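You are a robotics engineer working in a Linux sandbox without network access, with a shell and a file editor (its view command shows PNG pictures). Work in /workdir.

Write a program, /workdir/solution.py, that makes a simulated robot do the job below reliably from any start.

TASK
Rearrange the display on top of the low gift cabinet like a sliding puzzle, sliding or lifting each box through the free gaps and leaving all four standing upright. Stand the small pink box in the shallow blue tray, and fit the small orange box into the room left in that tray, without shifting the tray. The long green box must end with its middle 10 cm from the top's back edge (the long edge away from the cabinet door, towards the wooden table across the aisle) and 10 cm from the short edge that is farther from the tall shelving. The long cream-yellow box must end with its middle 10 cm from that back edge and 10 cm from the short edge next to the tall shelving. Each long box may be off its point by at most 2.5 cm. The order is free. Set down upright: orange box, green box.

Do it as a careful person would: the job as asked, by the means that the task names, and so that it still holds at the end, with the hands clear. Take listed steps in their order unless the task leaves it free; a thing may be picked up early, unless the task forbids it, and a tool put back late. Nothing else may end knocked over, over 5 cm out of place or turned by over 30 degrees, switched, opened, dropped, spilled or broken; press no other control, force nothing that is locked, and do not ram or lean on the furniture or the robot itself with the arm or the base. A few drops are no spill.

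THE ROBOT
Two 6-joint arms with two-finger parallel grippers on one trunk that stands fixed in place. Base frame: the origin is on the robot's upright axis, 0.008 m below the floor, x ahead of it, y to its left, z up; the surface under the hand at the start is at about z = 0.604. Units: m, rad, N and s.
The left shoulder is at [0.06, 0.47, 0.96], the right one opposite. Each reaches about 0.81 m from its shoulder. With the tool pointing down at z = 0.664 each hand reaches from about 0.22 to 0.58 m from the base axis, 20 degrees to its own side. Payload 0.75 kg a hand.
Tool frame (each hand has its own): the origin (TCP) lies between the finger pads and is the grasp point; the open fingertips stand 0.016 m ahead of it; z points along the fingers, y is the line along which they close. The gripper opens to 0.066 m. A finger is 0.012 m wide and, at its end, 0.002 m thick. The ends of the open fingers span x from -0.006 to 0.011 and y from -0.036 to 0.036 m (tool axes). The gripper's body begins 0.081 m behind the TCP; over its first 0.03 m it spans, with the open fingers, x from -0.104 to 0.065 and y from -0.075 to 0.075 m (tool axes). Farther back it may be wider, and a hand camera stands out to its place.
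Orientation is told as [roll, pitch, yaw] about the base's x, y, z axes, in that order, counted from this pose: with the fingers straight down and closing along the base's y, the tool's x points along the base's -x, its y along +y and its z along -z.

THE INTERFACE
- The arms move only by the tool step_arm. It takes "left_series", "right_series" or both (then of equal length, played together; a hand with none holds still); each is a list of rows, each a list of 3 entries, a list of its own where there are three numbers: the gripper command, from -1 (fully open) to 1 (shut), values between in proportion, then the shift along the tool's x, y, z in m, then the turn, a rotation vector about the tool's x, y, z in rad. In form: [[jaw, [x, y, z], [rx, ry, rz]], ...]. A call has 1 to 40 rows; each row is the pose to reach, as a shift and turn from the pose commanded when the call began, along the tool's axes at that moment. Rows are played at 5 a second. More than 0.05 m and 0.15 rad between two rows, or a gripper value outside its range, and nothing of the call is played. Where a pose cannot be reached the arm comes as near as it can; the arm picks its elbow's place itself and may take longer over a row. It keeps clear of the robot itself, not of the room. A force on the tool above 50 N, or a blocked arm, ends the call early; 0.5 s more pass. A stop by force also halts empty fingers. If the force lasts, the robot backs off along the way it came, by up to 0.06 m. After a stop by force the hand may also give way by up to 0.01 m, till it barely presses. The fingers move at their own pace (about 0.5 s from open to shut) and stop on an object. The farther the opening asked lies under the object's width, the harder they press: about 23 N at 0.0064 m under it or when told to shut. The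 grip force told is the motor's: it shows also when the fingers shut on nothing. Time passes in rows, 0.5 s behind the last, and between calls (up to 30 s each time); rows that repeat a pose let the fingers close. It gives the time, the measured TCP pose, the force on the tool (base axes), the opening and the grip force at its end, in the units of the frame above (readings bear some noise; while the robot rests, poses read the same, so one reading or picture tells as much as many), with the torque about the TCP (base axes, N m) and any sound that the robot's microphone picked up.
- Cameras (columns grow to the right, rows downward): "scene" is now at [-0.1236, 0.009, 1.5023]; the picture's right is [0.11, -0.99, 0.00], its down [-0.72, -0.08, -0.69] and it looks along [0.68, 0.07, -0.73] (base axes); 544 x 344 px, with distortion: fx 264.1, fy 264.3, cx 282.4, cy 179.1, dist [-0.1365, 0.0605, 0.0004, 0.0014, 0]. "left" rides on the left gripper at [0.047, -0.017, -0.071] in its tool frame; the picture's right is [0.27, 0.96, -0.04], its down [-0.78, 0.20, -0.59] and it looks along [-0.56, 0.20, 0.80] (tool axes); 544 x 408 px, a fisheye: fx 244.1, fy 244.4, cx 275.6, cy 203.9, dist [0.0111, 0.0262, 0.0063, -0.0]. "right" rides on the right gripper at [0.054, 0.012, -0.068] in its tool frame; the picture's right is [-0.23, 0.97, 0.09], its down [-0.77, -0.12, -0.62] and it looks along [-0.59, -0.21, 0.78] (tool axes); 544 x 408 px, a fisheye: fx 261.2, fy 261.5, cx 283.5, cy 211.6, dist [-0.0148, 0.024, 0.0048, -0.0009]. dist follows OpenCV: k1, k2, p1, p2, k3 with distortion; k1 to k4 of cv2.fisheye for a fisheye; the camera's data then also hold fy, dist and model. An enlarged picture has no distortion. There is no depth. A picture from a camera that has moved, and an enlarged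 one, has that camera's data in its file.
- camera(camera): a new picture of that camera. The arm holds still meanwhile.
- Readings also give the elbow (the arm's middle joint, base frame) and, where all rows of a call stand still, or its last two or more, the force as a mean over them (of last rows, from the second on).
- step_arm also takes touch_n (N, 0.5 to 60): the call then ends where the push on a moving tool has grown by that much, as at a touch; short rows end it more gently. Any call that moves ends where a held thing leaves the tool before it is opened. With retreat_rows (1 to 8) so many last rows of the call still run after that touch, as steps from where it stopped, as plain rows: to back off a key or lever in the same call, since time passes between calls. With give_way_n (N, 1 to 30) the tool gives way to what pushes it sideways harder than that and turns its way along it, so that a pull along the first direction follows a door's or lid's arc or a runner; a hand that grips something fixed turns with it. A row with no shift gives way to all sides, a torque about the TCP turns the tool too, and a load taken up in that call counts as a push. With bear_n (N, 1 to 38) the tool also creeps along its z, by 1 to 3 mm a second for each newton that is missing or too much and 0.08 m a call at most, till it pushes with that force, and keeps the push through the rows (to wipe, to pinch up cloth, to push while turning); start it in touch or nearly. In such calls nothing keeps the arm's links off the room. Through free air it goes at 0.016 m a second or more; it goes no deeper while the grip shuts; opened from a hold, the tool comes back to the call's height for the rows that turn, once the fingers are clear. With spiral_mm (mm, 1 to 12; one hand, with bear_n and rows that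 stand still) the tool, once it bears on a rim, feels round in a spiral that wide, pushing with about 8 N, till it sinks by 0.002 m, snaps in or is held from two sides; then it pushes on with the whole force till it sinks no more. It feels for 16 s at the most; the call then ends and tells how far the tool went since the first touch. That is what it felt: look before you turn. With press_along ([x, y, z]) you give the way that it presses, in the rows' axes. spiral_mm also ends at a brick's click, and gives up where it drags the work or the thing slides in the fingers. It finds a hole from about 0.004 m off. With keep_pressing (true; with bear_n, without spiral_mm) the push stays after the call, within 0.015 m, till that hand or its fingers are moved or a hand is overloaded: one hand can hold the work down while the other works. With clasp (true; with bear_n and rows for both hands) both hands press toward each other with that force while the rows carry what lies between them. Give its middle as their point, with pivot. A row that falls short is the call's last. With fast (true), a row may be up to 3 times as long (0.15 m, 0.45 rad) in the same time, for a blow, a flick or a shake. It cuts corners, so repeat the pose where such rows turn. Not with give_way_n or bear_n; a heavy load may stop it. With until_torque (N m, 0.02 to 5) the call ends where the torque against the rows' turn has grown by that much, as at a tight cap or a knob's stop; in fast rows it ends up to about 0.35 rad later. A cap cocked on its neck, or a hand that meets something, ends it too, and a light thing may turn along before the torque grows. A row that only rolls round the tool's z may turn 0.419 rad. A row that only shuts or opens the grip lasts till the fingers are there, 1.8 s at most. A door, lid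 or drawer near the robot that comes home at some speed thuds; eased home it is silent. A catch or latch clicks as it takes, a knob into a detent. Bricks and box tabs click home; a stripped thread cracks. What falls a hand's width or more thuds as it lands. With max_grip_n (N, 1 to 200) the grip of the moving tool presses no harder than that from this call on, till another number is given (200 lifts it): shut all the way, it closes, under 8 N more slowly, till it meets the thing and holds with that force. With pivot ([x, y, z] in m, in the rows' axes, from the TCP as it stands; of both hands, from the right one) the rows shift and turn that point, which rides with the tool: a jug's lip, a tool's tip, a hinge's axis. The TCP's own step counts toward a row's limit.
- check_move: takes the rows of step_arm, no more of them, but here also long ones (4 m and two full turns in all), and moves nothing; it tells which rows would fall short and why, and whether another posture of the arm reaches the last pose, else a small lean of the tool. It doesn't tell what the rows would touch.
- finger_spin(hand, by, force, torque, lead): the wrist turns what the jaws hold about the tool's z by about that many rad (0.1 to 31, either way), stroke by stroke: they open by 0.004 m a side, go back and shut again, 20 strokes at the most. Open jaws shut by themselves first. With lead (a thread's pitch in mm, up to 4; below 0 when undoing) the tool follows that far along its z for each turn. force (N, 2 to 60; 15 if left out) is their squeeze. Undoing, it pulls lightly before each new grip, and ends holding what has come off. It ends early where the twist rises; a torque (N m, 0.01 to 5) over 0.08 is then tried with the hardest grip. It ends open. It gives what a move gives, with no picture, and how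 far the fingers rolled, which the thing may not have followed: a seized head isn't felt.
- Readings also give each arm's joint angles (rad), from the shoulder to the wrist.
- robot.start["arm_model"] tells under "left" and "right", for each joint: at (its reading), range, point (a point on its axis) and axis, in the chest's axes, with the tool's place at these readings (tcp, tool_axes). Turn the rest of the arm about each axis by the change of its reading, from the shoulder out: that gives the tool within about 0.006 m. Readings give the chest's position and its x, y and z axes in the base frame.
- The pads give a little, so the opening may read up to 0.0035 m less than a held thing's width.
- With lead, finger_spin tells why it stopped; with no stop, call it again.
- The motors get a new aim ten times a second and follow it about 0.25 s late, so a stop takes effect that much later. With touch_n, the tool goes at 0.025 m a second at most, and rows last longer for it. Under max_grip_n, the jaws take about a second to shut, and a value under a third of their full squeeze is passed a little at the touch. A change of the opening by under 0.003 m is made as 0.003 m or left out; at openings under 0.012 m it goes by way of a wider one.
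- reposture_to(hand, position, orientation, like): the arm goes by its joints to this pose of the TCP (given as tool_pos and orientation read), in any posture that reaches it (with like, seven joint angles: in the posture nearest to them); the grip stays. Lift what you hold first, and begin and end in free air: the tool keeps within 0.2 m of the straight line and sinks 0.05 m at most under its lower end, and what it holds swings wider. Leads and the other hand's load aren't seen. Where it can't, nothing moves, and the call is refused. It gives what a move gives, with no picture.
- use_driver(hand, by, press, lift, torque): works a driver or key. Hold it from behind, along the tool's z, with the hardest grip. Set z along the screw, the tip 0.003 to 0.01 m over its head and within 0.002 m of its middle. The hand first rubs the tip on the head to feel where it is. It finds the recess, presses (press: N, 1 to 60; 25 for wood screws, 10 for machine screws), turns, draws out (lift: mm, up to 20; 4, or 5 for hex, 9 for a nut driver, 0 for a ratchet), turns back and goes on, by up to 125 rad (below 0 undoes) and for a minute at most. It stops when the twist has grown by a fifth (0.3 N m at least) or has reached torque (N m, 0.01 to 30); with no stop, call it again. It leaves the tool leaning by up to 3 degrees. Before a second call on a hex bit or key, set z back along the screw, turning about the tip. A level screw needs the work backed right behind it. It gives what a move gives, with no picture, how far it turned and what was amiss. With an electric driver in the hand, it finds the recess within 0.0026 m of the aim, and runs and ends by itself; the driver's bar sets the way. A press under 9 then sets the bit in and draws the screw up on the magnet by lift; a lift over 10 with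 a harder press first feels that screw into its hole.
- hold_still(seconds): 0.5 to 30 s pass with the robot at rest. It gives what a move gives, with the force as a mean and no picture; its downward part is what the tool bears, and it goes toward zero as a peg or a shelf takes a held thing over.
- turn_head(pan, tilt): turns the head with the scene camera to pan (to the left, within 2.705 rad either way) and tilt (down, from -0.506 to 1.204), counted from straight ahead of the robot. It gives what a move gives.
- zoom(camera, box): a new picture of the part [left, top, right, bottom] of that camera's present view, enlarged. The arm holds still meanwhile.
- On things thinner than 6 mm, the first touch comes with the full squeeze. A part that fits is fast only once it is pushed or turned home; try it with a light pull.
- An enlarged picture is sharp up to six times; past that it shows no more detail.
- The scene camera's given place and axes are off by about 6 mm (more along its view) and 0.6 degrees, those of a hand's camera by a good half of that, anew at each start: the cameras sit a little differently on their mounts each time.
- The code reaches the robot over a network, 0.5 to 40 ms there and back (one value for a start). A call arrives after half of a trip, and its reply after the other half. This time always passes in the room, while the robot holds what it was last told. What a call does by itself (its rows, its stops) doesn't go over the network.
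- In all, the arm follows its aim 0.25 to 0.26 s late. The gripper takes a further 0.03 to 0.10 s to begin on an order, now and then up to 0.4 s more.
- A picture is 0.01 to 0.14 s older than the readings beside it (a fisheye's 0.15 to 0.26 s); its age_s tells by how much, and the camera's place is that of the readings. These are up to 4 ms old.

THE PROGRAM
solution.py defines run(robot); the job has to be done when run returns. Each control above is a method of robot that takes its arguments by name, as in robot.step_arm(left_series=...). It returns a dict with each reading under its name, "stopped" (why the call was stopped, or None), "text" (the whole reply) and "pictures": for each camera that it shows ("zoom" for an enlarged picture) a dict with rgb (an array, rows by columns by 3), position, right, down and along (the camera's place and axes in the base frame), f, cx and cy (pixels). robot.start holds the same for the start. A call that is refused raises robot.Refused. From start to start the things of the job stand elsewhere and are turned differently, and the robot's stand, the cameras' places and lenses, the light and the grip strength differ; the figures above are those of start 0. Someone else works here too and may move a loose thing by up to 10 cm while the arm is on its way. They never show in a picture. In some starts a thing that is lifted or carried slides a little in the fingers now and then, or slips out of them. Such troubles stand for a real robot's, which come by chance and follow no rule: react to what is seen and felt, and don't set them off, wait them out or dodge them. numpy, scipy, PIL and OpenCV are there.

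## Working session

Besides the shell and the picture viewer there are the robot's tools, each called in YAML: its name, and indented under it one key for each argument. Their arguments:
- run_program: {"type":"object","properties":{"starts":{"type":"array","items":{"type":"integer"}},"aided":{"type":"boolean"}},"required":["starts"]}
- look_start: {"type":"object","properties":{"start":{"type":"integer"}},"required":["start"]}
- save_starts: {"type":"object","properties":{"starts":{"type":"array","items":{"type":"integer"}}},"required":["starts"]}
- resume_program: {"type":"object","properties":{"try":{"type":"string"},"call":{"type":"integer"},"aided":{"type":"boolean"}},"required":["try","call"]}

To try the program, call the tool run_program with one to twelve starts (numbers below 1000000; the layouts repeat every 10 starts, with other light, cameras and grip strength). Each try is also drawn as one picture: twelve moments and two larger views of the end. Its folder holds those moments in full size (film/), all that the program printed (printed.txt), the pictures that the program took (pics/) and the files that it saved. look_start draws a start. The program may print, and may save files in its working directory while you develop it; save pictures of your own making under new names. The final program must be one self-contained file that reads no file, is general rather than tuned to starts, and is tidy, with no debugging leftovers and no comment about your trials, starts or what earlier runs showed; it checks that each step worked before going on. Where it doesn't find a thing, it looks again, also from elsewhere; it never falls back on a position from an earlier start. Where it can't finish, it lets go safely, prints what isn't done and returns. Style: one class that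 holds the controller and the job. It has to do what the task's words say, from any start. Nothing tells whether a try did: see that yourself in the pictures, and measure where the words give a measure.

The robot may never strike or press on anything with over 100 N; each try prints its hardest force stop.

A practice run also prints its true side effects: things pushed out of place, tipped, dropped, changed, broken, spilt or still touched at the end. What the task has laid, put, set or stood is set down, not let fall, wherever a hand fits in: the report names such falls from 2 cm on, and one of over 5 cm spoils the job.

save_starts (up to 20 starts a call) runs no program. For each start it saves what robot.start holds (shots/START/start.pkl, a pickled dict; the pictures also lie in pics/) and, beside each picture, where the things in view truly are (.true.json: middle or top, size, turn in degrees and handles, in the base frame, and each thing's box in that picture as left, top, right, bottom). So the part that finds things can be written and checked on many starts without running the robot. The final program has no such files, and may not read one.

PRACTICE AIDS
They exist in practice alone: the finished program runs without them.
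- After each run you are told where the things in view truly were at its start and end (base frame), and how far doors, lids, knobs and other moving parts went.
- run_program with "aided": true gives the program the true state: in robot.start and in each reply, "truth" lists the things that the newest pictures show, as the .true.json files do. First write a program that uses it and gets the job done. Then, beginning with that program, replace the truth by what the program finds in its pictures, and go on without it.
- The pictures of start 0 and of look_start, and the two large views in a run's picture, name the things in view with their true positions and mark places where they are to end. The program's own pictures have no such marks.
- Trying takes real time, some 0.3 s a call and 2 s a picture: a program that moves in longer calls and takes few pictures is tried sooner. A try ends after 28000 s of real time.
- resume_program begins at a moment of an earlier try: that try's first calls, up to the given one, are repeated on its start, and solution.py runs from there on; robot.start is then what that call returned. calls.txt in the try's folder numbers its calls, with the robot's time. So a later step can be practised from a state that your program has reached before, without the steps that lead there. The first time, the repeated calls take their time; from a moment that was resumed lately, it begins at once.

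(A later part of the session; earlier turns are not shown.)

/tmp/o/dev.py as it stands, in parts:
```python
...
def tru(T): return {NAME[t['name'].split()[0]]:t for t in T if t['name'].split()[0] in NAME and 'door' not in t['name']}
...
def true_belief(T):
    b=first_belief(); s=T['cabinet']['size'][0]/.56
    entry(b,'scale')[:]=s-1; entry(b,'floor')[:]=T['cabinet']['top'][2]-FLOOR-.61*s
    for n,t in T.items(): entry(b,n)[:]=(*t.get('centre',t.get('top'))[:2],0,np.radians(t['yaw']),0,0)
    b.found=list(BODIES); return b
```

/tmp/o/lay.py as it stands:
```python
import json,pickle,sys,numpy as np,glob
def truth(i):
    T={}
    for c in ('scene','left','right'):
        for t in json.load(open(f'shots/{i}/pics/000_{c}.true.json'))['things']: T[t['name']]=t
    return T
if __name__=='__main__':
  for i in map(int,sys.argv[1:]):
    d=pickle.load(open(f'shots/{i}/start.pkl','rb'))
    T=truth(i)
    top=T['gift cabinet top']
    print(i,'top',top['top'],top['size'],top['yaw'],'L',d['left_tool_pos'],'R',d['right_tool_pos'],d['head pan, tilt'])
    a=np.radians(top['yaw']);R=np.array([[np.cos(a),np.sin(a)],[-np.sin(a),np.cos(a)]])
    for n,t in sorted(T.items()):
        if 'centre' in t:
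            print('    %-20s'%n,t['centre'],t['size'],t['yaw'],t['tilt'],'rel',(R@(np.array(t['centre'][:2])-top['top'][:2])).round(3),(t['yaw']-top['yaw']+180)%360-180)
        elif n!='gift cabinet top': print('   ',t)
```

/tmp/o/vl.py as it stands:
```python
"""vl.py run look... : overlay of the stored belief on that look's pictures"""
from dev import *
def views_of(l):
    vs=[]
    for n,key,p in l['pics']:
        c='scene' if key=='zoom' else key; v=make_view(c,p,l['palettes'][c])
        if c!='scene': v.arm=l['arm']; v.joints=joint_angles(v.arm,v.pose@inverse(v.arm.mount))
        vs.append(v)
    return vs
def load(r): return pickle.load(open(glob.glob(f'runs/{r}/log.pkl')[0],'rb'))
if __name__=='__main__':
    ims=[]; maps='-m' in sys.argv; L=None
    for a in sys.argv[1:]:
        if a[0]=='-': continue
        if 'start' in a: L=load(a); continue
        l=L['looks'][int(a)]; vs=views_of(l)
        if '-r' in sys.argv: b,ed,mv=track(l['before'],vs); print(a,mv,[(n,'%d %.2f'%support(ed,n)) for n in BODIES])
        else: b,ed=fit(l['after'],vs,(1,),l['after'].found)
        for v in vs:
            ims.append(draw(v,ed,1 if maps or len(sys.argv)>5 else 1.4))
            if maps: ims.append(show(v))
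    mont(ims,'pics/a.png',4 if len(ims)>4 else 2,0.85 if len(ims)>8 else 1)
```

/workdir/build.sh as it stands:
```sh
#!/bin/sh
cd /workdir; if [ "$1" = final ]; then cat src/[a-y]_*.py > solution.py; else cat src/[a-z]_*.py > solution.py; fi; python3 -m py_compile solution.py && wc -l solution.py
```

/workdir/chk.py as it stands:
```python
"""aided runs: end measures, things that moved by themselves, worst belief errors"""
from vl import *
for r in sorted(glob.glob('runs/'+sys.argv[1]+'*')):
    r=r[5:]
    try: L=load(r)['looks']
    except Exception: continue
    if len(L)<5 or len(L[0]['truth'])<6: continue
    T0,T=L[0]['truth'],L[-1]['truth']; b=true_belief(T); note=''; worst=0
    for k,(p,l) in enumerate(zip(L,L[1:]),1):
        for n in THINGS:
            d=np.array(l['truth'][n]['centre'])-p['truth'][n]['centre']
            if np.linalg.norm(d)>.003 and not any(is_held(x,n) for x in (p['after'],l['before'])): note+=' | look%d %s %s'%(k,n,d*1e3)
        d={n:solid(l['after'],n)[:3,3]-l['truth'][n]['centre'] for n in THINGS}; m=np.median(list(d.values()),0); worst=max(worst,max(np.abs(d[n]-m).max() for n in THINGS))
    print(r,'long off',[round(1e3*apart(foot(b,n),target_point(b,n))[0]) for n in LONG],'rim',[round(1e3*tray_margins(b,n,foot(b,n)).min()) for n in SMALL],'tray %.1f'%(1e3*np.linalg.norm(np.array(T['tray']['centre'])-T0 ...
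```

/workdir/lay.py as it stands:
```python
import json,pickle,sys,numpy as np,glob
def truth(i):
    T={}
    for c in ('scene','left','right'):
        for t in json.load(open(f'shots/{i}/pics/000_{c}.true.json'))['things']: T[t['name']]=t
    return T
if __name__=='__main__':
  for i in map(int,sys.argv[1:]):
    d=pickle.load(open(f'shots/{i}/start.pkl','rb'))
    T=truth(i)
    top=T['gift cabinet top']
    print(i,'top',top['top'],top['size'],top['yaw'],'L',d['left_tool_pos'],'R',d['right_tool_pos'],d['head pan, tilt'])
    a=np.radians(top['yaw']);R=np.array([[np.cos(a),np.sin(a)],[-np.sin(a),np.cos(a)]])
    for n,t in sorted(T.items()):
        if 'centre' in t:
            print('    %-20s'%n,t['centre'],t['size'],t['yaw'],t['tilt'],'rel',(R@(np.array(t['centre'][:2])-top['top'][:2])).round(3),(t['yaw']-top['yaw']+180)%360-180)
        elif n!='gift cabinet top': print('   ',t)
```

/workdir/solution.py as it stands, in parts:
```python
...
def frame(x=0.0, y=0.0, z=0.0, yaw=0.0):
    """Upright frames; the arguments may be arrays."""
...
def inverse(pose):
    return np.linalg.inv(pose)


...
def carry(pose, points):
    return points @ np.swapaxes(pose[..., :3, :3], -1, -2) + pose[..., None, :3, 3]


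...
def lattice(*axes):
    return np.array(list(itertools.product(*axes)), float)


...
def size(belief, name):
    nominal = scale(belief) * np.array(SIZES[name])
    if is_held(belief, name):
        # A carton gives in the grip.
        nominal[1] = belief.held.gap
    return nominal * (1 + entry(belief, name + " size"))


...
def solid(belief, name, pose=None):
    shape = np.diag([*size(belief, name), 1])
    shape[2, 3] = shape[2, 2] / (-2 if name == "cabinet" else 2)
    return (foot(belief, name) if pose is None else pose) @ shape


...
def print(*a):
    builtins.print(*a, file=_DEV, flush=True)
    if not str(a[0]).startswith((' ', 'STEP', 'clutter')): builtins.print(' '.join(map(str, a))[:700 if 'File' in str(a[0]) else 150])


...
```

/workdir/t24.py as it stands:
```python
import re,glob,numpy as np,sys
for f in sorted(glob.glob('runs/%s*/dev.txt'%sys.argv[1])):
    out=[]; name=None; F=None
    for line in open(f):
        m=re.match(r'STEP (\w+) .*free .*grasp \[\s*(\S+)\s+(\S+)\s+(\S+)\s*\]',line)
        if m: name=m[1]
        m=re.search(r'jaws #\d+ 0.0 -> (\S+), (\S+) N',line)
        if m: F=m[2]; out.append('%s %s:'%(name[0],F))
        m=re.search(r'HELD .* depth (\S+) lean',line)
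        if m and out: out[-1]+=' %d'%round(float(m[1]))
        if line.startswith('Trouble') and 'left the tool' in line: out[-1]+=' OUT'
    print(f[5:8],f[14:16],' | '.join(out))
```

run_program:
  starts: [9188,162,10,20,174,23,20019,171,20039,187,146,157]
  aided: true

```text
start 9188: the program ran to its end; ended at 250 s after 143 calls; force stops 0; side effects: none; picture: runs/037_start9188/film.png
truly, at the start (base frame, m): jelly mix box middle [0.327, -0.035, 0.638], turned -82.0 degrees; coin dish middle [0.498, -0.095, 0.593], turned 173.0 degrees; pudding mix box middle [0.333, -0.127, 0.638], turned -94.0 degrees; butter biscuits box middle [0.41, -0.288, 0.643], turned -95.0 degrees; gift cabinet top top [0.464, -0.088, 0.586], turned -89.0 degrees; matcha wafers box middle [0.44, 0.122, 0.643], turned -88.0 degrees; bath salts pouch middle [0.717, -0.615, 0.823], turned -88.0 degrees; tissues box middle [0.729, -0.662, 1.021], turned -88.0 degrees
truly, at the end (base frame, m): jelly mix box middle [0.528, -0.101, 0.642], turned -97.0 degrees; coin dish middle [0.498, -0.095, 0.593], turned 173.0 degrees; pudding mix box middle [0.457, -0.09, 0.642], turned -97.0 degrees; butter biscuits box middle [0.52, -0.27, 0.643], turned -89.0 degrees; gift cabinet top top [0.464, -0.088, 0.586], turned -89.0 degrees; matcha wafers box middle [0.511, 0.095, 0.643], turned -89.0 degrees
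truly, parts that move: gift cabinet door turns from 0 (shut) to 105 (open) degrees: 0 at the start, 0 to 0 on the way, 0 at the end
END real 690 looks 33

start 162: the program ran to its end; ended at 261 s after 148 calls; force stops 0; side effects: none; picture: runs/037_start162/film.png
truly, at the start (base frame, m): jelly mix box middle [0.295, 0.174, 0.643], turned -86.0 degrees; coin dish middle [0.5, 0.107, 0.597], turned 76.0 degrees; pudding mix box middle [0.302, 0.08, 0.643], turned -89.0 degrees; butter biscuits box middle [0.382, 0.018, 0.648], turned -83.0 degrees; gift cabinet top top [0.427, 0.129, 0.59], turned -86.0 degrees; matcha wafers box middle [0.374, 0.314, 0.648], turned -92.0 degrees
truly, at the end (base frame, m): jelly mix box middle [0.51, 0.147, 0.647], turned -14.0 degrees; coin dish middle [0.5, 0.107, 0.597], turned 76.0 degrees; pudding mix box middle [0.49, 0.064, 0.647], turned -14.0 degrees; butter biscuits box middle [0.491, -0.054, 0.648], turned -161.0 degrees; gift cabinet top top [0.427, 0.129, 0.59], turned -86.0 degrees; matcha wafers box middle [0.469, 0.321, 0.648], turned -86.0 degrees
truly, parts that move: gift cabinet door turns from 0 (shut) to 105 (open) degrees: 0 at the start, 0 to 0 on the way, 0 at the end
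END real 708 looks 33

start 10: the program ran to its end; ended at 206 s after 135 calls; force stops 0; side effects: none; picture: runs/037_start10/film.png
truly, at the start (base frame, m): jelly mix box middle [0.332, 0.122, 0.657], turned -93.0 degrees; coin dish middle [0.464, 0.086, 0.611], turned -179.0 degrees; pudding mix box middle [0.334, 0.014, 0.657], turned -83.0 degrees; butter biscuits box middle [0.348, -0.137, 0.662], turned -72.0 degrees; gift cabinet top top [0.43, 0.094, 0.604], turned -89.0 degrees; matcha wafers box middle [0.31, 0.278, 0.662], turned -89.0 degrees
truly, at the end (base frame, m): jelly mix box middle [0.502, 0.086, 0.661], turned -89.0 degrees; coin dish middle [0.464, 0.086, 0.611], turned -179.0 degrees; pudding mix box middle [0.421, 0.085, 0.661], turned -89.0 degrees; butter biscuits box middle [0.487, -0.093, 0.662], turned -89.0 degrees; gift cabinet top top [0.43, 0.094, 0.604], turned -89.0 degrees; matcha wafers box middle [0.48, 0.284, 0.662], turned -89.0 degrees
truly, parts that move: gift cabinet door turns from 0 (shut) to 105 (open) degrees: 0 at the start, 0 to 0 on the way, 0 at the end
END real 557 looks 31

start 20: the program ran to its end; ended at 225 s after 143 calls; force stops 0; side effects: none; picture: runs/037_start20/film.png
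truly, at the start (base frame, m): jelly mix box middle [0.332, 0.121, 0.657], turned -93.0 degrees; coin dish middle [0.464, 0.086, 0.611], turned -179.0 degrees; pudding mix box middle [0.334, 0.014, 0.657], turned -83.0 degrees; butter biscuits box middle [0.348, -0.137, 0.662], turned -72.0 degrees; gift cabinet top top [0.43, 0.094, 0.604], turned -89.0 degrees; matcha wafers box middle [0.31, 0.278, 0.662], turned -89.0 degrees
truly, at the end (base frame, m): jelly mix box middle [0.423, 0.084, 0.661], turned -89.0 degrees; coin dish middle [0.464, 0.086, 0.611], turned -179.0 degrees; pudding mix box middle [0.5, 0.087, 0.661], turned -89.0 degrees; butter biscuits box middle [0.49, -0.093, 0.662], turned -89.0 degrees; gift cabinet top top [0.43, 0.094, 0.604], turned -89.0 degrees; matcha wafers box middle [0.481, 0.282, 0.662], turned -89.0 degrees
truly, parts that move: gift cabinet door turns from 0 (shut) to 105 (open) degrees: 0 at the start, 0 to 0 on the way, 0 at the end
END real 601 looks 33

start 174: the program ran to its end; ended at 238 s after 134 calls; force stops 0; side effects: none; picture: runs/037_start174/film.png
truly, at the start (base frame, m): jelly mix box middle [0.614, 0.416, 0.695], turned 118.0 degrees; coin dish middle [0.497, 0.449, 0.645], turned 78.0 degrees; pudding mix box middle [0.638, 0.537, 0.695], turned -16.0 degrees; butter biscuits box middle [0.543, 0.649, 0.7], turned 82.0 degrees; gift cabinet top top [0.514, 0.454, 0.638], turned 86.0 degrees; matcha wafers box middle [0.545, 0.242, 0.7], turned 78.0 degrees
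truly, at the end (base frame, m): jelly mix box middle [0.488, 0.405, 0.699], turned 168.0 degrees; coin dish middle [0.497, 0.449, 0.645], turned 78.0 degrees; pudding mix box middle [0.505, 0.494, 0.699], turned -12.0 degrees; butter biscuits box middle [0.465, 0.668, 0.7], turned 86.0 degrees; matcha wafers box middle [0.436, 0.25, 0.7], turned 86.0 degrees
truly, parts that move: gift cabinet door turns from 0 (shut) to 105 (open) degrees: 0 at the start, 0 to 0 on the way, 0 at the end
END real 651 looks 31

start 23: the program ran to its end; ended at 268 s after 167 calls; force stops 0; side effects: none; picture: runs/037_start23/film.png
truly, at the start (base frame, m): jelly mix box middle [0.393, -0.013, 0.629], turned -89.0 degrees; coin dish middle [0.511, -0.061, 0.584], turned 165.0 degrees; pudding mix box middle [0.346, -0.124, 0.629], turned 56.0 degrees; butter biscuits box middle [0.44, -0.254, 0.634], turned -91.0 degrees; gift cabinet top top [0.472, -0.033, 0.578], turned -90.0 degrees; matcha wafers box middle [0.409, 0.185, 0.634], turned -84.0 degrees; bath salts pouch middle [0.72, -0.556, 0.811], turned -105.0 degrees
truly, at the end (base frame, m): jelly mix box middle [0.472, -0.05, 0.633], turned -105.0 degrees; coin dish middle [0.511, -0.06, 0.584], turned 165.0 degrees; pudding mix box middle [0.545, -0.069, 0.633], turned 75.0 degrees; butter biscuits box middle [0.522, -0.218, 0.634], turned -90.0 degrees; gift cabinet top top [0.472, -0.033, 0.578], turned -90.0 degrees; matcha wafers box middle [0.522, 0.146, 0.634], turned -75.0 degrees
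truly, parts that move: gift cabinet door turns from 0 (shut) to 105 (open) degrees: 0 at the start, 0 to 0 on the way, 0 at the end
END real 696 looks 37

start 20019: the program ran to its end; ended at 207 s after 133 calls; force stops 0; side effects: none; picture: runs/037_start20019/film.png
truly, at the start (base frame, m): jelly mix box middle [0.328, 0.136, 0.623], turned -168.0 degrees; coin dish middle [0.471, 0.126, 0.578], turned 4.0 degrees; pudding mix box middle [0.327, 0.066, 0.623], turned 177.0 degrees; butter biscuits box middle [0.444, -0.059, 0.628], turned -84.0 degrees; gift cabinet top top [0.427, 0.095, 0.572], turned -85.0 degrees; matcha wafers box middle [0.289, 0.291, 0.628], turned -83.0 degrees
truly, at the end (base frame, m): jelly mix box middle [0.507, 0.129, 0.627], turned -86.0 degrees; coin dish middle [0.471, 0.126, 0.578], turned 4.0 degrees; pudding mix box middle [0.429, 0.123, 0.627], turned 94.0 degrees; butter biscuits box middle [0.491, -0.08, 0.628], turned -85.0 degrees; gift cabinet top top [0.427, 0.095, 0.572], turned -85.0 degrees; matcha wafers box middle [0.462, 0.277, 0.628], turned -85.0 degrees
truly, parts that move: gift cabinet door turns from 0 (shut) to 105 (open) degrees: 0 at the start, 0 to 0 on the way, 0 at the end
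END real 543 looks 31

start 171: the program ran to its end; ended at 234 s after 144 calls; force stops 0; side effects: none; picture: runs/037_start171/film.png
truly, at the start (base frame, m): jelly mix box middle [0.328, 0.144, 0.629], turned -21.0 degrees; coin dish middle [0.51, 0.101, 0.584], turned 94.0 degrees; pudding mix box middle [0.326, 0.048, 0.629], turned -11.0 degrees; butter biscuits box middle [0.378, -0.093, 0.634], turned -84.0 degrees; gift cabinet top top [0.432, 0.094, 0.578], turned -92.0 degrees; matcha wafers box middle [0.381, 0.279, 0.634], turned -103.0 degrees
truly, at the end (base frame, m): jelly mix box middle [0.508, 0.141, 0.633], turned 4.0 degrees; coin dish middle [0.51, 0.101, 0.584], turned 94.0 degrees; pudding mix box middle [0.514, 0.071, 0.633], turned 4.0 degrees; butter biscuits box middle [0.479, -0.089, 0.634], turned -106.0 degrees; gift cabinet top top [0.432, 0.094, 0.578], turned -92.0 degrees; matcha wafers box middle [0.49, 0.274, 0.634], turned -92.0 degrees
truly, parts that move: gift cabinet door turns from 0 (shut) to 105 (open) degrees: 0 at the start, 0 to 0 on the way, 0 at the end
END real 635 looks 33

start 20039: the program ran to its end; ended at 219 s after 133 calls; force stops 0; side effects: none; picture: runs/037_start20039/film.png
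truly, at the start (base frame, m): jelly mix box middle [0.328, 0.136, 0.623], turned -168.0 degrees; coin dish middle [0.471, 0.126, 0.578], turned 4.0 degrees; pudding mix box middle [0.327, 0.066, 0.623], turned 177.0 degrees; butter biscuits box middle [0.444, -0.059, 0.628], turned -84.0 degrees; gift cabinet top top [0.427, 0.095, 0.572], turned -85.0 degrees; matcha wafers box middle [0.289, 0.291, 0.628], turned -83.0 degrees
truly, at the end (base frame, m): jelly mix box middle [0.507, 0.128, 0.627], turned -86.0 degrees; coin dish middle [0.471, 0.126, 0.578], turned 4.0 degrees; pudding mix box middle [0.431, 0.122, 0.627], turned 94.0 degrees; butter biscuits box middle [0.491, -0.08, 0.628], turned -100.0 degrees; gift cabinet top top [0.427, 0.095, 0.572], turned -85.0 degrees; matcha wafers box middle [0.461, 0.277, 0.628], turned -85.0 degrees
truly, parts that move: gift cabinet door turns from 0 (shut) to 105 (open) degrees: 0 at the start, 0 to 0 on the way, 0 at the end
END real 576 looks 31

start 187: the program ran to its end; ended at 238 s after 149 calls; force stops 0; side effects: none; picture: runs/037_start187/film.png
truly, at the start (base frame, m): jelly mix box middle [0.376, 0.211, 0.654], turned -102.0 degrees; coin dish middle [0.57, 0.153, 0.607], turned -79.0 degrees; pudding mix box middle [0.373, 0.108, 0.654], turned -74.0 degrees; butter biscuits box middle [0.472, -0.048, 0.659], turned -86.0 degrees; gift cabinet top top [0.472, 0.12, 0.6], turned -87.0 degrees; matcha wafers box middle [0.446, 0.35, 0.659], turned -87.0 degrees
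truly, at the end (base frame, m): jelly mix box middle [0.578, 0.122, 0.658], turned -169.0 degrees; coin dish middle [0.57, 0.153, 0.607], turned -79.0 degrees; pudding mix box middle [0.562, 0.194, 0.658], turned 11.0 degrees; butter biscuits box middle [0.535, -0.069, 0.659], turned -102.0 degrees; gift cabinet top top [0.472, 0.12, 0.6], turned -87.0 degrees; matcha wafers box middle [0.516, 0.312, 0.659], turned -132.0 degrees
truly, parts that move: gift cabinet door turns from 0 (shut) to 105 (open) degrees: 0 at the start, 0 to 0 on the way, 0 at the end
END real 638 looks 33

start 146: the program ran to its end; ended at 228 s after 139 calls; force stops 0; side effects: none; picture: runs/037_start146/film.png
truly, at the start (base frame, m): jelly mix box middle [0.538, -0.484, 0.713], turned -29.0 degrees; coin dish middle [0.43, -0.337, 0.661], turned -123.0 degrees; pudding mix box middle [0.633, -0.369, 0.713], turned 29.0 degrees; butter biscuits box middle [0.645, -0.245, 0.718], turned 54.0 degrees; gift cabinet top top [0.478, -0.356, 0.654], turned 51.0 degrees; matcha wafers box middle [0.418, -0.567, 0.718], turned 68.0 degrees
truly, at the end (base frame, m): jelly mix box middle [0.405, -0.376, 0.717], turned -32.0 degrees; coin dish middle [0.43, -0.337, 0.661], turned -123.0 degrees; pudding mix box middle [0.456, -0.296, 0.717], turned -33.0 degrees; butter biscuits box middle [0.562, -0.142, 0.718], turned 51.0 degrees; gift cabinet top top [0.478, -0.356, 0.654], turned 51.0 degrees; matcha wafers box middle [0.284, -0.482, 0.718], turned 51.0 degrees
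truly, parts that move: gift cabinet door turns from 0 (shut) to 105 (open) degrees: 0 at the start, 0 to 0 on the way, 0 at the end
END real 624 looks 33

start 157: the program ran to its end; ended at 250 s after 145 calls; force stops 0; side effects: none; picture: runs/037_start157/film.png
truly, at the start (base frame, m): jelly mix box middle [0.375, 0.211, 0.654], turned -102.0 degrees; coin dish middle [0.57, 0.153, 0.607], turned -79.0 degrees; pudding mix box middle [0.373, 0.108, 0.654], turned -74.0 degrees; butter biscuits box middle [0.472, -0.047, 0.659], turned -86.0 degrees; gift cabinet top top [0.471, 0.12, 0.6], turned -87.0 degrees; matcha wafers box middle [0.446, 0.35, 0.659], turned -87.0 degrees
truly, at the end (base frame, m): jelly mix box middle [0.578, 0.115, 0.658], turned -169.0 degrees; coin dish middle [0.57, 0.153, 0.607], turned -79.0 degrees; pudding mix box middle [0.562, 0.195, 0.658], turned 11.0 degrees; butter biscuits box middle [0.535, -0.068, 0.659], turned -117.0 degrees; gift cabinet top top [0.471, 0.12, 0.6], turned -87.0 degrees; matcha wafers box middle [0.513, 0.313, 0.659], turned -132.0 degrees
truly, parts that move: gift cabinet door turns from 0 (shut) to 105 (open) degrees: 0 at the start, 0 to 0 on the way, 0 at the end
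END real 687 looks 34
```

```bash
cd /workdir && export OMP_NUM_THREADS=1 && python3 chk.py 037 | cut -c10-120; python3 t24.py 037_start23; ./build.sh final && awk 'length>120' solution.py | wc -l; grep -n -E "truth|pickle|open\(" solution.py | wc -l
```

```text
10 long off [1, 1] rim [11, 12] tray 0.0 tilt 0 err 4 
146 long off [1, 1] rim [13, 13] tray 0.0 tilt 0 err 1 
157 long off [4, 2] rim [12, 12] tray 0.0 tilt 0 err 3 
162 long off [1, 4] rim [12, 11] tray 0.0 tilt 0 err 2 
171 long off [2, 3] rim [11, 10] tray 0.0 tilt 0 err 3 
174 long off [2, 2] rim [13, 11] tray 0.0 tilt 0 err 2 
187 long off [4, 3] rim [10, 12] tray 0.0 tilt 0 err 2 
20 long off [2, 3] rim [11, 12] tray 0.0 tilt 0 err 4 
20019 long off [2, 1] rim [11, 12] tray 0.0 tilt 0 err 2 
20039 long off [2, 1] rim [11, 10] tray 0.0 tilt 0 err 2 
23 long off [1, 5] rim [11, 12] tray 1.0 tilt 0 err 3 
9188 long off [2, 2] rim [10, 12] tray 0.0 tilt 0 err 4 
037 23 g 8.1: 18 18 18 | o 4.9: 10 9 -10 -11 | p 6.0: -4 | p 5.7: 8 8 8 | c 10.6: 19 19 19
1340 solution.py
0
0
```

run_program:
  starts: [31410,42721,53832,64943,75054,86165,97276,108387,119498,120509,131617,142723]

```text
start 31410: the program ran to its end; ended at 277 s after 141 calls; force stops 0; side effects: none; picture: runs/038_start31410/film.png
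truly, at the start (base frame, m): jelly mix box middle [0.332, 0.122, 0.657], turned -93.0 degrees; coin dish middle [0.464, 0.086, 0.611], turned -179.0 degrees; pudding mix box middle [0.334, 0.014, 0.657], turned -83.0 degrees; butter biscuits box middle [0.348, -0.137, 0.662], turned -72.0 degrees; gift cabinet top top [0.43, 0.094, 0.604], turned -89.0 degrees; matcha wafers box middle [0.31, 0.278, 0.662], turned -89.0 degrees
truly, at the end (base frame, m): jelly mix box middle [0.423, 0.085, 0.661], turned -89.0 degrees; coin dish middle [0.464, 0.086, 0.611], turned -179.0 degrees; pudding mix box middle [0.49, 0.087, 0.661], turned 1.0 degrees; butter biscuits box middle [0.489, -0.092, 0.662], turned -89.0 degrees; gift cabinet top top [0.43, 0.094, 0.604], turned -89.0 degrees; matcha wafers box middle [0.479, 0.283, 0.662], turned -89.0 degrees
truly, parts that move: gift cabinet door turns from 0 (shut) to 105 (open) degrees: 0 at the start, 0 to 0 on the way, 0 at the end

start 42721: the program ran to its end; ended at 211 s after 141 calls; force stops 0; side effects: none; picture: runs/038_start42721/film.png
truly, at the start (base frame, m): jelly mix box middle [0.328, 0.144, 0.629], turned -21.0 degrees; coin dish middle [0.51, 0.101, 0.584], turned 94.0 degrees; pudding mix box middle [0.326, 0.048, 0.629], turned -11.0 degrees; butter biscuits box middle [0.378, -0.093, 0.634], turned -84.0 degrees; gift cabinet top top [0.432, 0.094, 0.578], turned -92.0 degrees; matcha wafers box middle [0.381, 0.279, 0.634], turned -103.0 degrees
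truly, at the end (base frame, m): jelly mix box middle [0.509, 0.141, 0.633], turned 4.0 degrees; coin dish middle [0.511, 0.101, 0.584], turned 94.0 degrees; pudding mix box middle [0.515, 0.071, 0.633], turned 4.0 degrees; butter biscuits box middle [0.478, -0.086, 0.634], turned -92.0 degrees; gift cabinet top top [0.432, 0.094, 0.578], turned -92.0 degrees; matcha wafers box middle [0.487, 0.273, 0.634], turned -92.0 degrees
truly, parts that move: gift cabinet door turns from 0 (shut) to 105 (open) degrees: 0 at the start, 0 to 0 on the way, 0 at the end

start 53832: the program ran to its end; ended at 278 s after 144 calls; force stops 0; side effects: none; picture: runs/038_start53832/film.png
truly, at the start (base frame, m): jelly mix box middle [0.295, 0.174, 0.643], turned -86.0 degrees; coin dish middle [0.5, 0.107, 0.597], turned 76.0 degrees; pudding mix box middle [0.302, 0.08, 0.643], turned -89.0 degrees; butter biscuits box middle [0.382, 0.018, 0.648], turned -83.0 degrees; gift cabinet top top [0.427, 0.129, 0.59], turned -86.0 degrees; matcha wafers box middle [0.374, 0.314, 0.648], turned -92.0 degrees
truly, at the end (base frame, m): jelly mix box middle [0.51, 0.148, 0.647], turned -14.0 degrees; coin dish middle [0.5, 0.107, 0.597], turned 76.0 degrees; pudding mix box middle [0.492, 0.076, 0.647], turned -14.0 degrees; butter biscuits box middle [0.492, -0.055, 0.648], turned -161.0 degrees; gift cabinet top top [0.427, 0.129, 0.59], turned -86.0 degrees; matcha wafers box middle [0.467, 0.321, 0.648], turned -86.0 degrees
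truly, parts that move: gift cabinet door turns from 0 (shut) to 105 (open) degrees: 0 at the start, 0 to 0 on the way, 0 at the end

start 64943: the program ran to its end; ended at 244 s after 140 calls; force stops 0; side effects: none; picture: runs/038_start64943/film.png
truly, at the start (base frame, m): jelly mix box middle [0.393, -0.013, 0.629], turned -89.0 degrees; coin dish middle [0.511, -0.061, 0.584], turned 165.0 degrees; pudding mix box middle [0.346, -0.124, 0.629], turned 56.0 degrees; butter biscuits box middle [0.44, -0.254, 0.634], turned -91.0 degrees; gift cabinet top top [0.472, -0.033, 0.578], turned -90.0 degrees; matcha wafers box middle [0.409, 0.185, 0.634], turned -84.0 degrees; bath salts pouch middle [0.72, -0.556, 0.811], turned -105.0 degrees; tissues box middle [0.72, -0.605, 1.007], turned -89.0 degrees; tissues box middle [0.72, -0.605, 1.063], turned -90.0 degrees
truly, at the end (base frame, m): jelly mix box middle [0.536, -0.066, 0.633], turned -105.0 degrees; coin dish middle [0.511, -0.061, 0.584], turned 165.0 degrees; pudding mix box middle [0.467, -0.048, 0.633], turned -105.0 degrees; butter biscuits box middle [0.523, -0.218, 0.634], turned -90.0 degrees; gift cabinet top top [0.472, -0.033, 0.578], turned -90.0 degrees; matcha wafers box middle [0.523, 0.146, 0.634], turned -75.0 degrees
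truly, parts that move: gift cabinet door turns from 0 (shut) to 105 (open) degrees: 0 at the start, 0 to 0 on the way, 0 at the end

start 75054: the program ran to its end; ended at 237 s after 141 calls; force stops 0; side effects: none; picture: runs/038_start75054/film.png
truly, at the start (base frame, m): jelly mix box middle [0.614, 0.416, 0.695], turned 118.0 degrees; coin dish middle [0.497, 0.449, 0.645], turned 78.0 degrees; pudding mix box middle [0.638, 0.537, 0.695], turned -16.0 degrees; butter biscuits box middle [0.543, 0.649, 0.7], turned 82.0 degrees; gift cabinet top top [0.514, 0.454, 0.638], turned 86.0 degrees; matcha wafers box middle [0.545, 0.242, 0.7], turned 78.0 degrees
truly, at the end (base frame, m): jelly mix box middle [0.487, 0.405, 0.699], turned 168.0 degrees; coin dish middle [0.497, 0.449, 0.645], turned 78.0 degrees; pudding mix box middle [0.507, 0.495, 0.699], turned -12.0 degrees; butter biscuits box middle [0.465, 0.668, 0.7], turned 86.0 degrees; matcha wafers box middle [0.435, 0.25, 0.7], turned 86.0 degrees
truly, parts that move: gift cabinet door turns from 0 (shut) to 105 (open) degrees: 0 at the start, 0 to 0 on the way, 0 at the end

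start 86165: the program ran to its end; ended at 258 s after 166 calls; force stops 0; side effects: none; picture: runs/038_start86165/film.png
truly, at the start (base frame, m): jelly mix box middle [0.304, 0.114, 0.647], turned 105.0 degrees; coin dish middle [0.508, 0.09, 0.602], turned -165.0 degrees; pudding mix box middle [0.325, -0.068, 0.647], turned -124.0 degrees; butter biscuits box middle [0.42, -0.149, 0.652], turned -85.0 degrees; gift cabinet top top [0.422, 0.067, 0.595], turned -86.0 degrees; matcha wafers box middle [0.355, 0.203, 0.652], turned -72.0 degrees
truly, at the end (base frame, m): jelly mix box middle [0.465, 0.079, 0.651], turned 105.0 degrees; coin dish middle [0.509, 0.089, 0.602], turned -165.0 degrees; pudding mix box middle [0.54, 0.097, 0.651], turned -75.0 degrees; butter biscuits box middle [0.486, -0.111, 0.652], turned -85.0 degrees; gift cabinet top top [0.422, 0.067, 0.595], turned -86.0 degrees; matcha wafers box middle [0.458, 0.253, 0.652], turned -85.0 degrees
truly, parts that move: gift cabinet door turns from 0 (shut) to 105 (open) degrees: 0 at the start, 0 to 0 on the way, 0 at the end

start 97276: the program ran to its end; ended at 257 s after 142 calls; force stops 0; side effects: none; picture: runs/038_start97276/film.png
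truly, at the start (base frame, m): jelly mix box middle [0.538, -0.484, 0.713], turned -29.0 degrees; coin dish middle [0.43, -0.337, 0.661], turned -123.0 degrees; pudding mix box middle [0.632, -0.369, 0.713], turned 29.0 degrees; butter biscuits box middle [0.645, -0.245, 0.718], turned 54.0 degrees; gift cabinet top top [0.478, -0.356, 0.654], turned 51.0 degrees; matcha wafers box middle [0.418, -0.567, 0.718], turned 68.0 degrees; bath salts pouch middle [0.634, 0.297, 0.92], turned 69.0 degrees
truly, at the end (base frame, m): jelly mix box middle [0.406, -0.377, 0.717], turned -33.0 degrees; coin dish middle [0.43, -0.337, 0.661], turned -123.0 degrees; pudding mix box middle [0.455, -0.297, 0.717], turned -33.0 degrees; butter biscuits box middle [0.562, -0.141, 0.718], turned 51.0 degrees; gift cabinet top top [0.478, -0.356, 0.654], turned 51.0 degrees; matcha wafers box middle [0.286, -0.482, 0.718], turned 51.0 degrees
truly, parts that move: gift cabinet door turns from 0 (shut) to 105 (open) degrees: 0 at the start, 0 to 0 on the way, 0 at the end

start 108387: the program ran to its end; ended at 241 s after 144 calls; force stops 0; side effects: none; picture: runs/038_start108387/film.png
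truly, at the start (base frame, m): jelly mix box middle [0.376, 0.211, 0.654], turned -102.0 degrees; coin dish middle [0.57, 0.153, 0.607], turned -79.0 degrees; pudding mix box middle [0.373, 0.108, 0.654], turned -74.0 degrees; butter biscuits box middle [0.472, -0.048, 0.659], turned -86.0 degrees; gift cabinet top top [0.472, 0.12, 0.6], turned -87.0 degrees; matcha wafers box middle [0.446, 0.35, 0.659], turned -87.0 degrees
truly, at the end (base frame, m): jelly mix box middle [0.576, 0.122, 0.658], turned -169.0 degrees; coin dish middle [0.571, 0.153, 0.607], turned -79.0 degrees; pudding mix box middle [0.563, 0.194, 0.658], turned 11.0 degrees; butter biscuits box middle [0.536, -0.068, 0.659], turned -117.0 degrees; gift cabinet top top [0.472, 0.12, 0.6], turned -87.0 degrees; matcha wafers box middle [0.519, 0.314, 0.659], turned -132.0 degrees
truly, parts that move: gift cabinet door turns from 0 (shut) to 105 (open) degrees: 0 at the start, 0 to 0 on the way, 0 at the end

start 119498: the program ran to its end; ended at 279 s after 144 calls; force stops 0; side effects: none; picture: runs/038_start119498/film.png
truly, at the start (base frame, m): jelly mix box middle [0.327, -0.035, 0.638], turned -82.0 degrees; coin dish middle [0.498, -0.095, 0.593], turned 173.0 degrees; pudding mix box middle [0.333, -0.127, 0.638], turned -94.0 degrees; butter biscuits box middle [0.41, -0.288, 0.643], turned -95.0 degrees; gift cabinet top top [0.464, -0.088, 0.586], turned -89.0 degrees; matcha wafers box middle [0.44, 0.122, 0.643], turned -88.0 degrees
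truly, at the end (base frame, m): jelly mix box middle [0.529, -0.1, 0.642], turned -97.0 degrees; coin dish middle [0.498, -0.095, 0.593], turned 173.0 degrees; pudding mix box middle [0.453, -0.09, 0.642], turned -97.0 degrees; butter biscuits box middle [0.52, -0.27, 0.643], turned -89.0 degrees; gift cabinet top top [0.464, -0.088, 0.586], turned -89.0 degrees; matcha wafers box middle [0.511, 0.095, 0.643], turned -89.0 degrees
truly, parts that move: gift cabinet door turns from 0 (shut) to 105 (open) degrees: 0 at the start, 0 to 0 on the way, 0 at the end

start 120509: the program ran to its end; ended at 235 s after 138 calls; force stops 0; side effects: none; picture: runs/038_start120509/film.png
truly, at the start (base frame, m): jelly mix box middle [0.328, 0.136, 0.623], turned -168.0 degrees; coin dish middle [0.471, 0.126, 0.578], turned 4.0 degrees; pudding mix box middle [0.327, 0.066, 0.623], turned 177.0 degrees; butter biscuits box middle [0.444, -0.059, 0.628], turned -84.0 degrees; gift cabinet top top [0.427, 0.095, 0.572], turned -85.0 degrees; matcha wafers box middle [0.289, 0.291, 0.628], turned -83.0 degrees
truly, at the end (base frame, m): jelly mix box middle [0.507, 0.129, 0.627], turned -87.0 degrees; coin dish middle [0.471, 0.126, 0.578], turned 4.0 degrees; pudding mix box middle [0.431, 0.122, 0.627], turned 93.0 degrees; butter biscuits box middle [0.49, -0.078, 0.628], turned -100.0 degrees; gift cabinet top top [0.427, 0.095, 0.572], turned -85.0 degrees; matcha wafers box middle [0.461, 0.276, 0.628], turned -85.0 degrees
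truly, parts that move: gift cabinet door turns from 0 (shut) to 105 (open) degrees: 0 at the start, 0 to 0 on the way, 0 at the end

start 131617: the program ran to its end; ended at 315 s after 182 calls; force stops 0; side effects: none; picture: runs/038_start131617/film.png
truly, at the start (base frame, m): jelly mix box middle [0.376, 0.211, 0.654], turned -102.0 degrees; coin dish middle [0.57, 0.153, 0.607], turned -79.0 degrees; pudding mix box middle [0.373, 0.108, 0.654], turned -74.0 degrees; butter biscuits box middle [0.472, -0.048, 0.659], turned -86.0 degrees; gift cabinet top top [0.472, 0.12, 0.6], turned -87.0 degrees; matcha wafers box middle [0.446, 0.35, 0.659], turned -87.0 degrees
truly, at the end (base frame, m): jelly mix box middle [0.576, 0.12, 0.657], turned -169.0 degrees; coin dish middle [0.57, 0.153, 0.607], turned -79.0 degrees; pudding mix box middle [0.563, 0.195, 0.657], turned 11.0 degrees; butter biscuits box middle [0.537, -0.077, 0.659], turned -117.0 degrees; gift cabinet top top [0.472, 0.12, 0.6], turned -87.0 degrees; matcha wafers box middle [0.517, 0.314, 0.659], turned -132.0 degrees
truly, parts that move: gift cabinet door turns from 0 (shut) to 105 (open) degrees: 0 at the start, 0 to 0 on the way, 0 at the end
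Trouble: something isn't where it was
Trouble: something isn't where it was

start 142723: the program ran to its end; ended at 233 s after 141 calls; force stops 0; side effects: none; picture: runs/038_start142723/film.png
truly, at the start (base frame, m): jelly mix box middle [0.393, -0.013, 0.629], turned -89.0 degrees; coin dish middle [0.511, -0.06, 0.584], turned 165.0 degrees; pudding mix box middle [0.346, -0.124, 0.629], turned 56.0 degrees; butter biscuits box middle [0.44, -0.254, 0.634], turned -91.0 degrees; gift cabinet top top [0.472, -0.033, 0.578], turned -90.0 degrees; matcha wafers box middle [0.409, 0.185, 0.634], turned -84.0 degrees
truly, at the end (base frame, m): jelly mix box middle [0.536, -0.068, 0.633], turned -105.0 degrees; coin dish middle [0.511, -0.06, 0.584], turned 165.0 degrees; pudding mix box middle [0.469, -0.05, 0.633], turned -105.0 degrees; butter biscuits box middle [0.523, -0.218, 0.634], turned -90.0 degrees; gift cabinet top top [0.472, -0.033, 0.578], turned -90.0 degrees; matcha wafers box middle [0.523, 0.148, 0.634], turned -75.0 degrees
truly, parts that move: gift cabinet door turns from 0 (shut) to 105 (open) degrees: 0 at the start, 0 to 0 on the way, 0 at the end
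```

```bash
cd /workdir && export OMP_NUM_THREADS=1 && cmp solution.py runs/038_start31410/solution.py && cp solution.py old/solution_038.py && cat > t28.py <<'E'
from dev import *
import lay
# start: cabinet(x,y,yaw) tray0 tray1(x,y,yaw) pink orange cream green
E={31410:((.43,.094,-89),(.464,.086),(.464,.086,-179),(.423,.085,-89),(.49,.087,1),(.489,-.092),(.479,.283)),
42721:((.432,.094,-92),(.51,.101),(.511,.101,94),(.509,.141,4),(.515,.071,4),(.478,-.086),(.487,.273)),
53832:((.427,.129,-86),(.5,.107),(.5,.107,76),(.51,.148,-14),(.492,.076,-14),(.492,-.055),(.467,.321)),
64943:((.472,-.033,-90),(.511,-.061),(.511,-.061,165),(.536,-.066,-105),(.467,-.048,-105),(.523,-.218),(.523,.146)),
75054:((.514,.454,86),(.497,.449),(.497,.449,78),(.487,.405,168),(.507,.495,-12),(.465,.668),(.435,.25)),
86165:((.422,.067,-86),(.508,.09),(.509,.089,-165),(.465,.079,105),(.54,.097,-75),(.486,-.111),(.458,.253)),
97276:((.478,-.356,51),(.43,-.337),(.43,-.337,-123),(.406,-.377,-33),(.455,-.297,-33),(.562,-.141),(.286,-.482)),
108387:((.472,.12,-87),(.57,.153),(.571,.153,-79),(.576,.122,-169),(.563,.194,11),(.536,-.068),(.519,.314)),
119498:((.464,-.088,-89),(.498,-.095),(.498,-.095,173),(.529,-.1,-97),(.453,-.09,-97),(.52,-.27),(.511,.095)),
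120509:((.427,.095,-85),(.471,.126),(.471,.126,4),(.507,.129,-87),(.431,.122,93),(.49,-.078),(.461,.276)),
131617:((.472,.12,-87),(.57,.153),(.57,.153,-79),(.576,.12,-169),(.563,.195,11),(.537,-.077),(.517,.314)),
142723:((.472,-.033,-90),(.511,-.06),(.511,-.06,165),(.536,-.068,-105),(.469,-.05,-105),(.523,-.218),(.523,.148))}
F=lambda p:frame(p[0],p[1],0,np.radians(p[2]) if len(p)>2 else 0)
for st,(c,t0,t,p,o,cr,g) in E.items():
    b=true_belief(tru(lay.truth(st%10).values())); L,W,_=size(b,'cabinet'); out=[]
    for q,s in((cr,1),(g,-1)):
        x,y=(inverse(F(c))@F(q))[:2,3]; d=np.array([W/2-y,L/2-s*x])*1e3; out.append('back %.0f end %.0f off %.0f'%(*d,np.linalg.norm(d-100)))
    m=[1e3*(size(b,'tray')/2-np.abs(carry(inverse(F(t))@solid(b,n,F(q)),lattice(*[(-.5,.5)]*2,[-.5]))).max(0))[:2].min() for n,q in(('pink',p),('orange',o))]
    print(st,'cream',out[0],'| green',out[1],'| inside rim',np.round(m),'| tray moved %.1f'%(1e3*np.hypot(t[0]-t0[0],t[1]-t0[1])))
E
python3 t28.py; python3 - <<'E'
import glob,numpy as np,cv2
from PIL import Image
fs=sorted(glob.glob('/workdir/runs/038_start86165/pics/*_left.png')+glob.glob('/workdir/runs/038_start86165/pics/*_right.png'))
calls={int(l.split()[0]):l.split()[3] for l in open('/workdir/runs/038_start86165/calls.txt') if l[0].isdigit()}
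fs=[f for f in fs if calls.get(int(f.split('/')[-1][:3]))=='camera'][5:41]
ims=[cv2.putText(cv2.resize(np.array(Image.open(f).convert('RGB')),(200,150)),f.split('/')[-1][:5],(2,14),0,.5,(255,255,0),1) for f in fs]
ims+=[0*ims[0]]*(-len(ims)%7)
Image.fromarray(np.vstack([np.hstack(ims[i:i+7]) for i in range(0,len(ims),7)])).save('/workdir/pics/a.png')
E
```

```text
31410 cream back 98 end 102 off 2 | green back 102 end 101 off 2 | inside rim [12. 15.] | tray moved 0.0
42721 cream back 98 end 103 off 4 | green back 101 end 100 off 1 | inside rim [11. 10.] | tray moved 1.0
53832 cream back 102 end 101 off 3 | green back 101 end 101 off 1 | inside rim [12. 12.] | tray moved 0.0
64943 cream back 98 end 95 off 5 | green back 98 end 101 off 2 | inside rim [10. 11.] | tray moved 0.0
75054 cream back 102 end 100 off 2 | green back 101 end 101 off 1 | inside rim [12. 13.] | tray moved 0.0
86165 cream back 100 end 102 off 2 | green back 103 end 101 off 3 | inside rim [10. 12.] | tray moved 1.4
97276 cream back 101 end 100 off 1 | green back 101 end 101 off 1 | inside rim [12. 13.] | tray moved 0.0
108387 cream back 102 end 101 off 2 | green back 99 end 101 off 2 | inside rim [11. 12.] | tray moved 1.0
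119498 cream back 99 end 101 off 2 | green back 101 end 102 off 2 | inside rim [11. 11.] | tray moved 0.0
120509 cream back 102 end 102 off 3 | green back 100 end 103 off 3 | inside rim [11. 10.] | tray moved 0.0
131617 cream back 101 end 92 off 8 | green back 101 end 101 off 1 | inside rim [12. 11.] | tray moved 0.0
142723 cream back 98 end 95 off 5 | green back 98 end 99 off 2 | inside rim [10. 10.] | tray moved 0.0
```

View /workdir/runs/038_start131617/film.png

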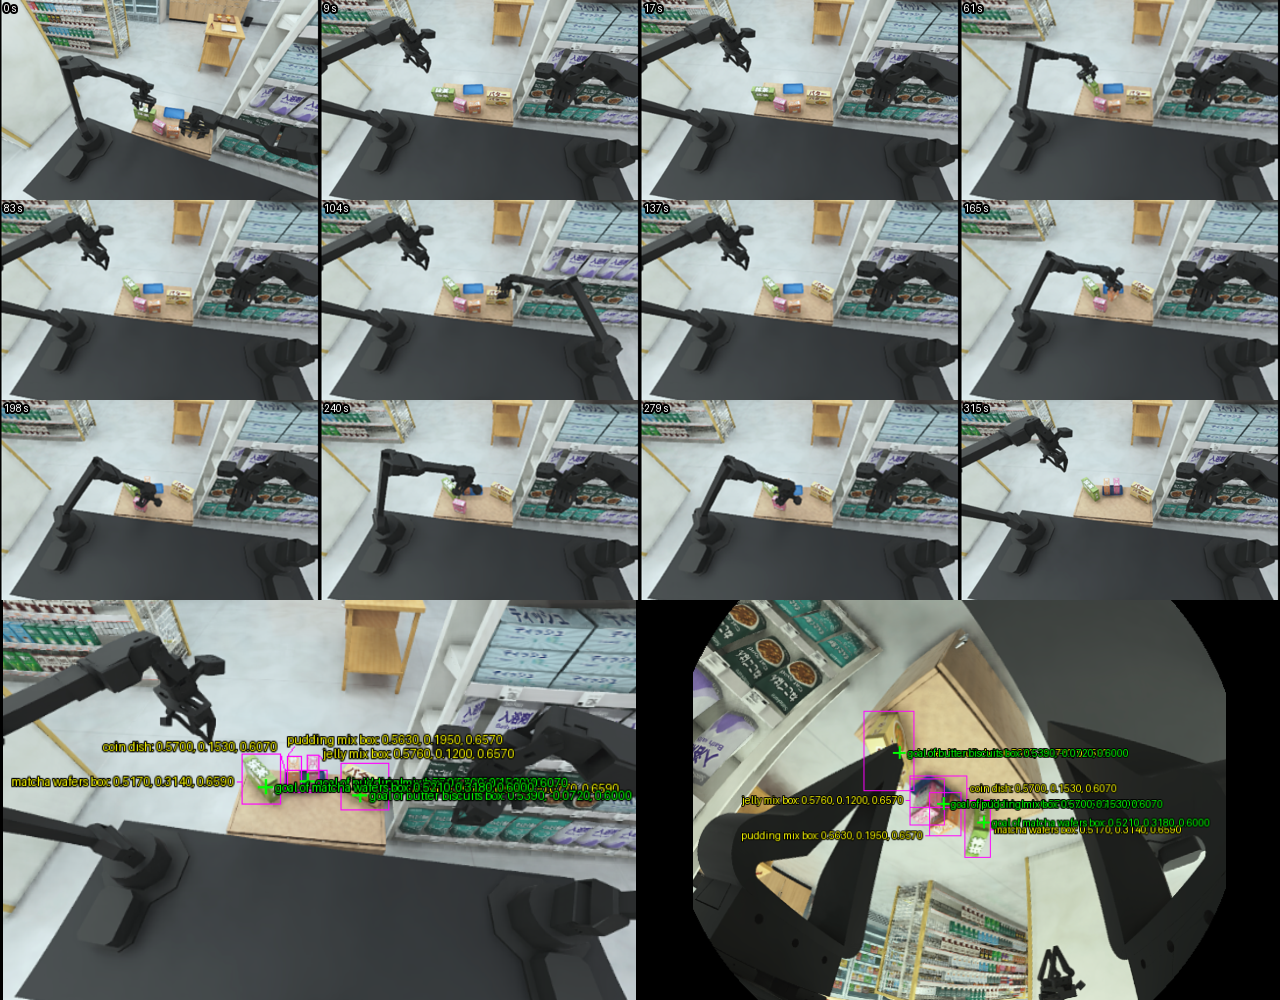

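View /workdir/pics/a.png

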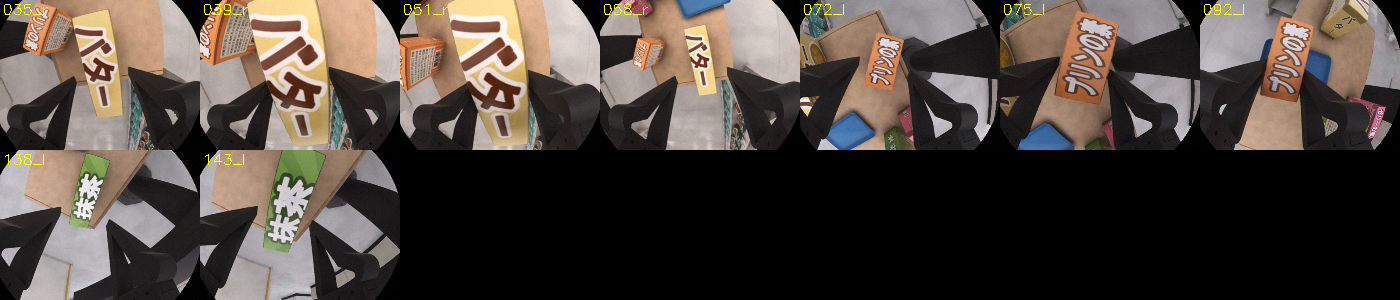

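```bash
cd /workdir && python3 - <<'E'
import glob,numpy as np,cv2
from PIL import Image
def sheet(fs,w,h,n,out):
    ims=[cv2.putText(cv2.resize(np.array(Image.open(f).convert('RGB')),(w,h),interpolation=cv2.INTER_AREA),f.split('/')[-1][:5],(2,14),0,.5,(255,0,0),1) for f in fs]
    ims+=[0*ims[0]]*(-len(ims)%n)
    Image.fromarray(np.vstack([np.hstack(ims[i:i+n]) for i in range(0,len(ims),n)])).save(out)
sheet(sorted(glob.glob('runs/038_start86165/pics/*_left.png')+glob.glob('runs/038_start86165/pics/*_right.png'))[7:],176,132,8,'pics/a.png')
sheet(sorted(glob.glob('runs/038_start131617/pics/*_zoom.png'))[-20:-4],320,204,4,'pics/b.png')
E
```

```text
(no output)
```

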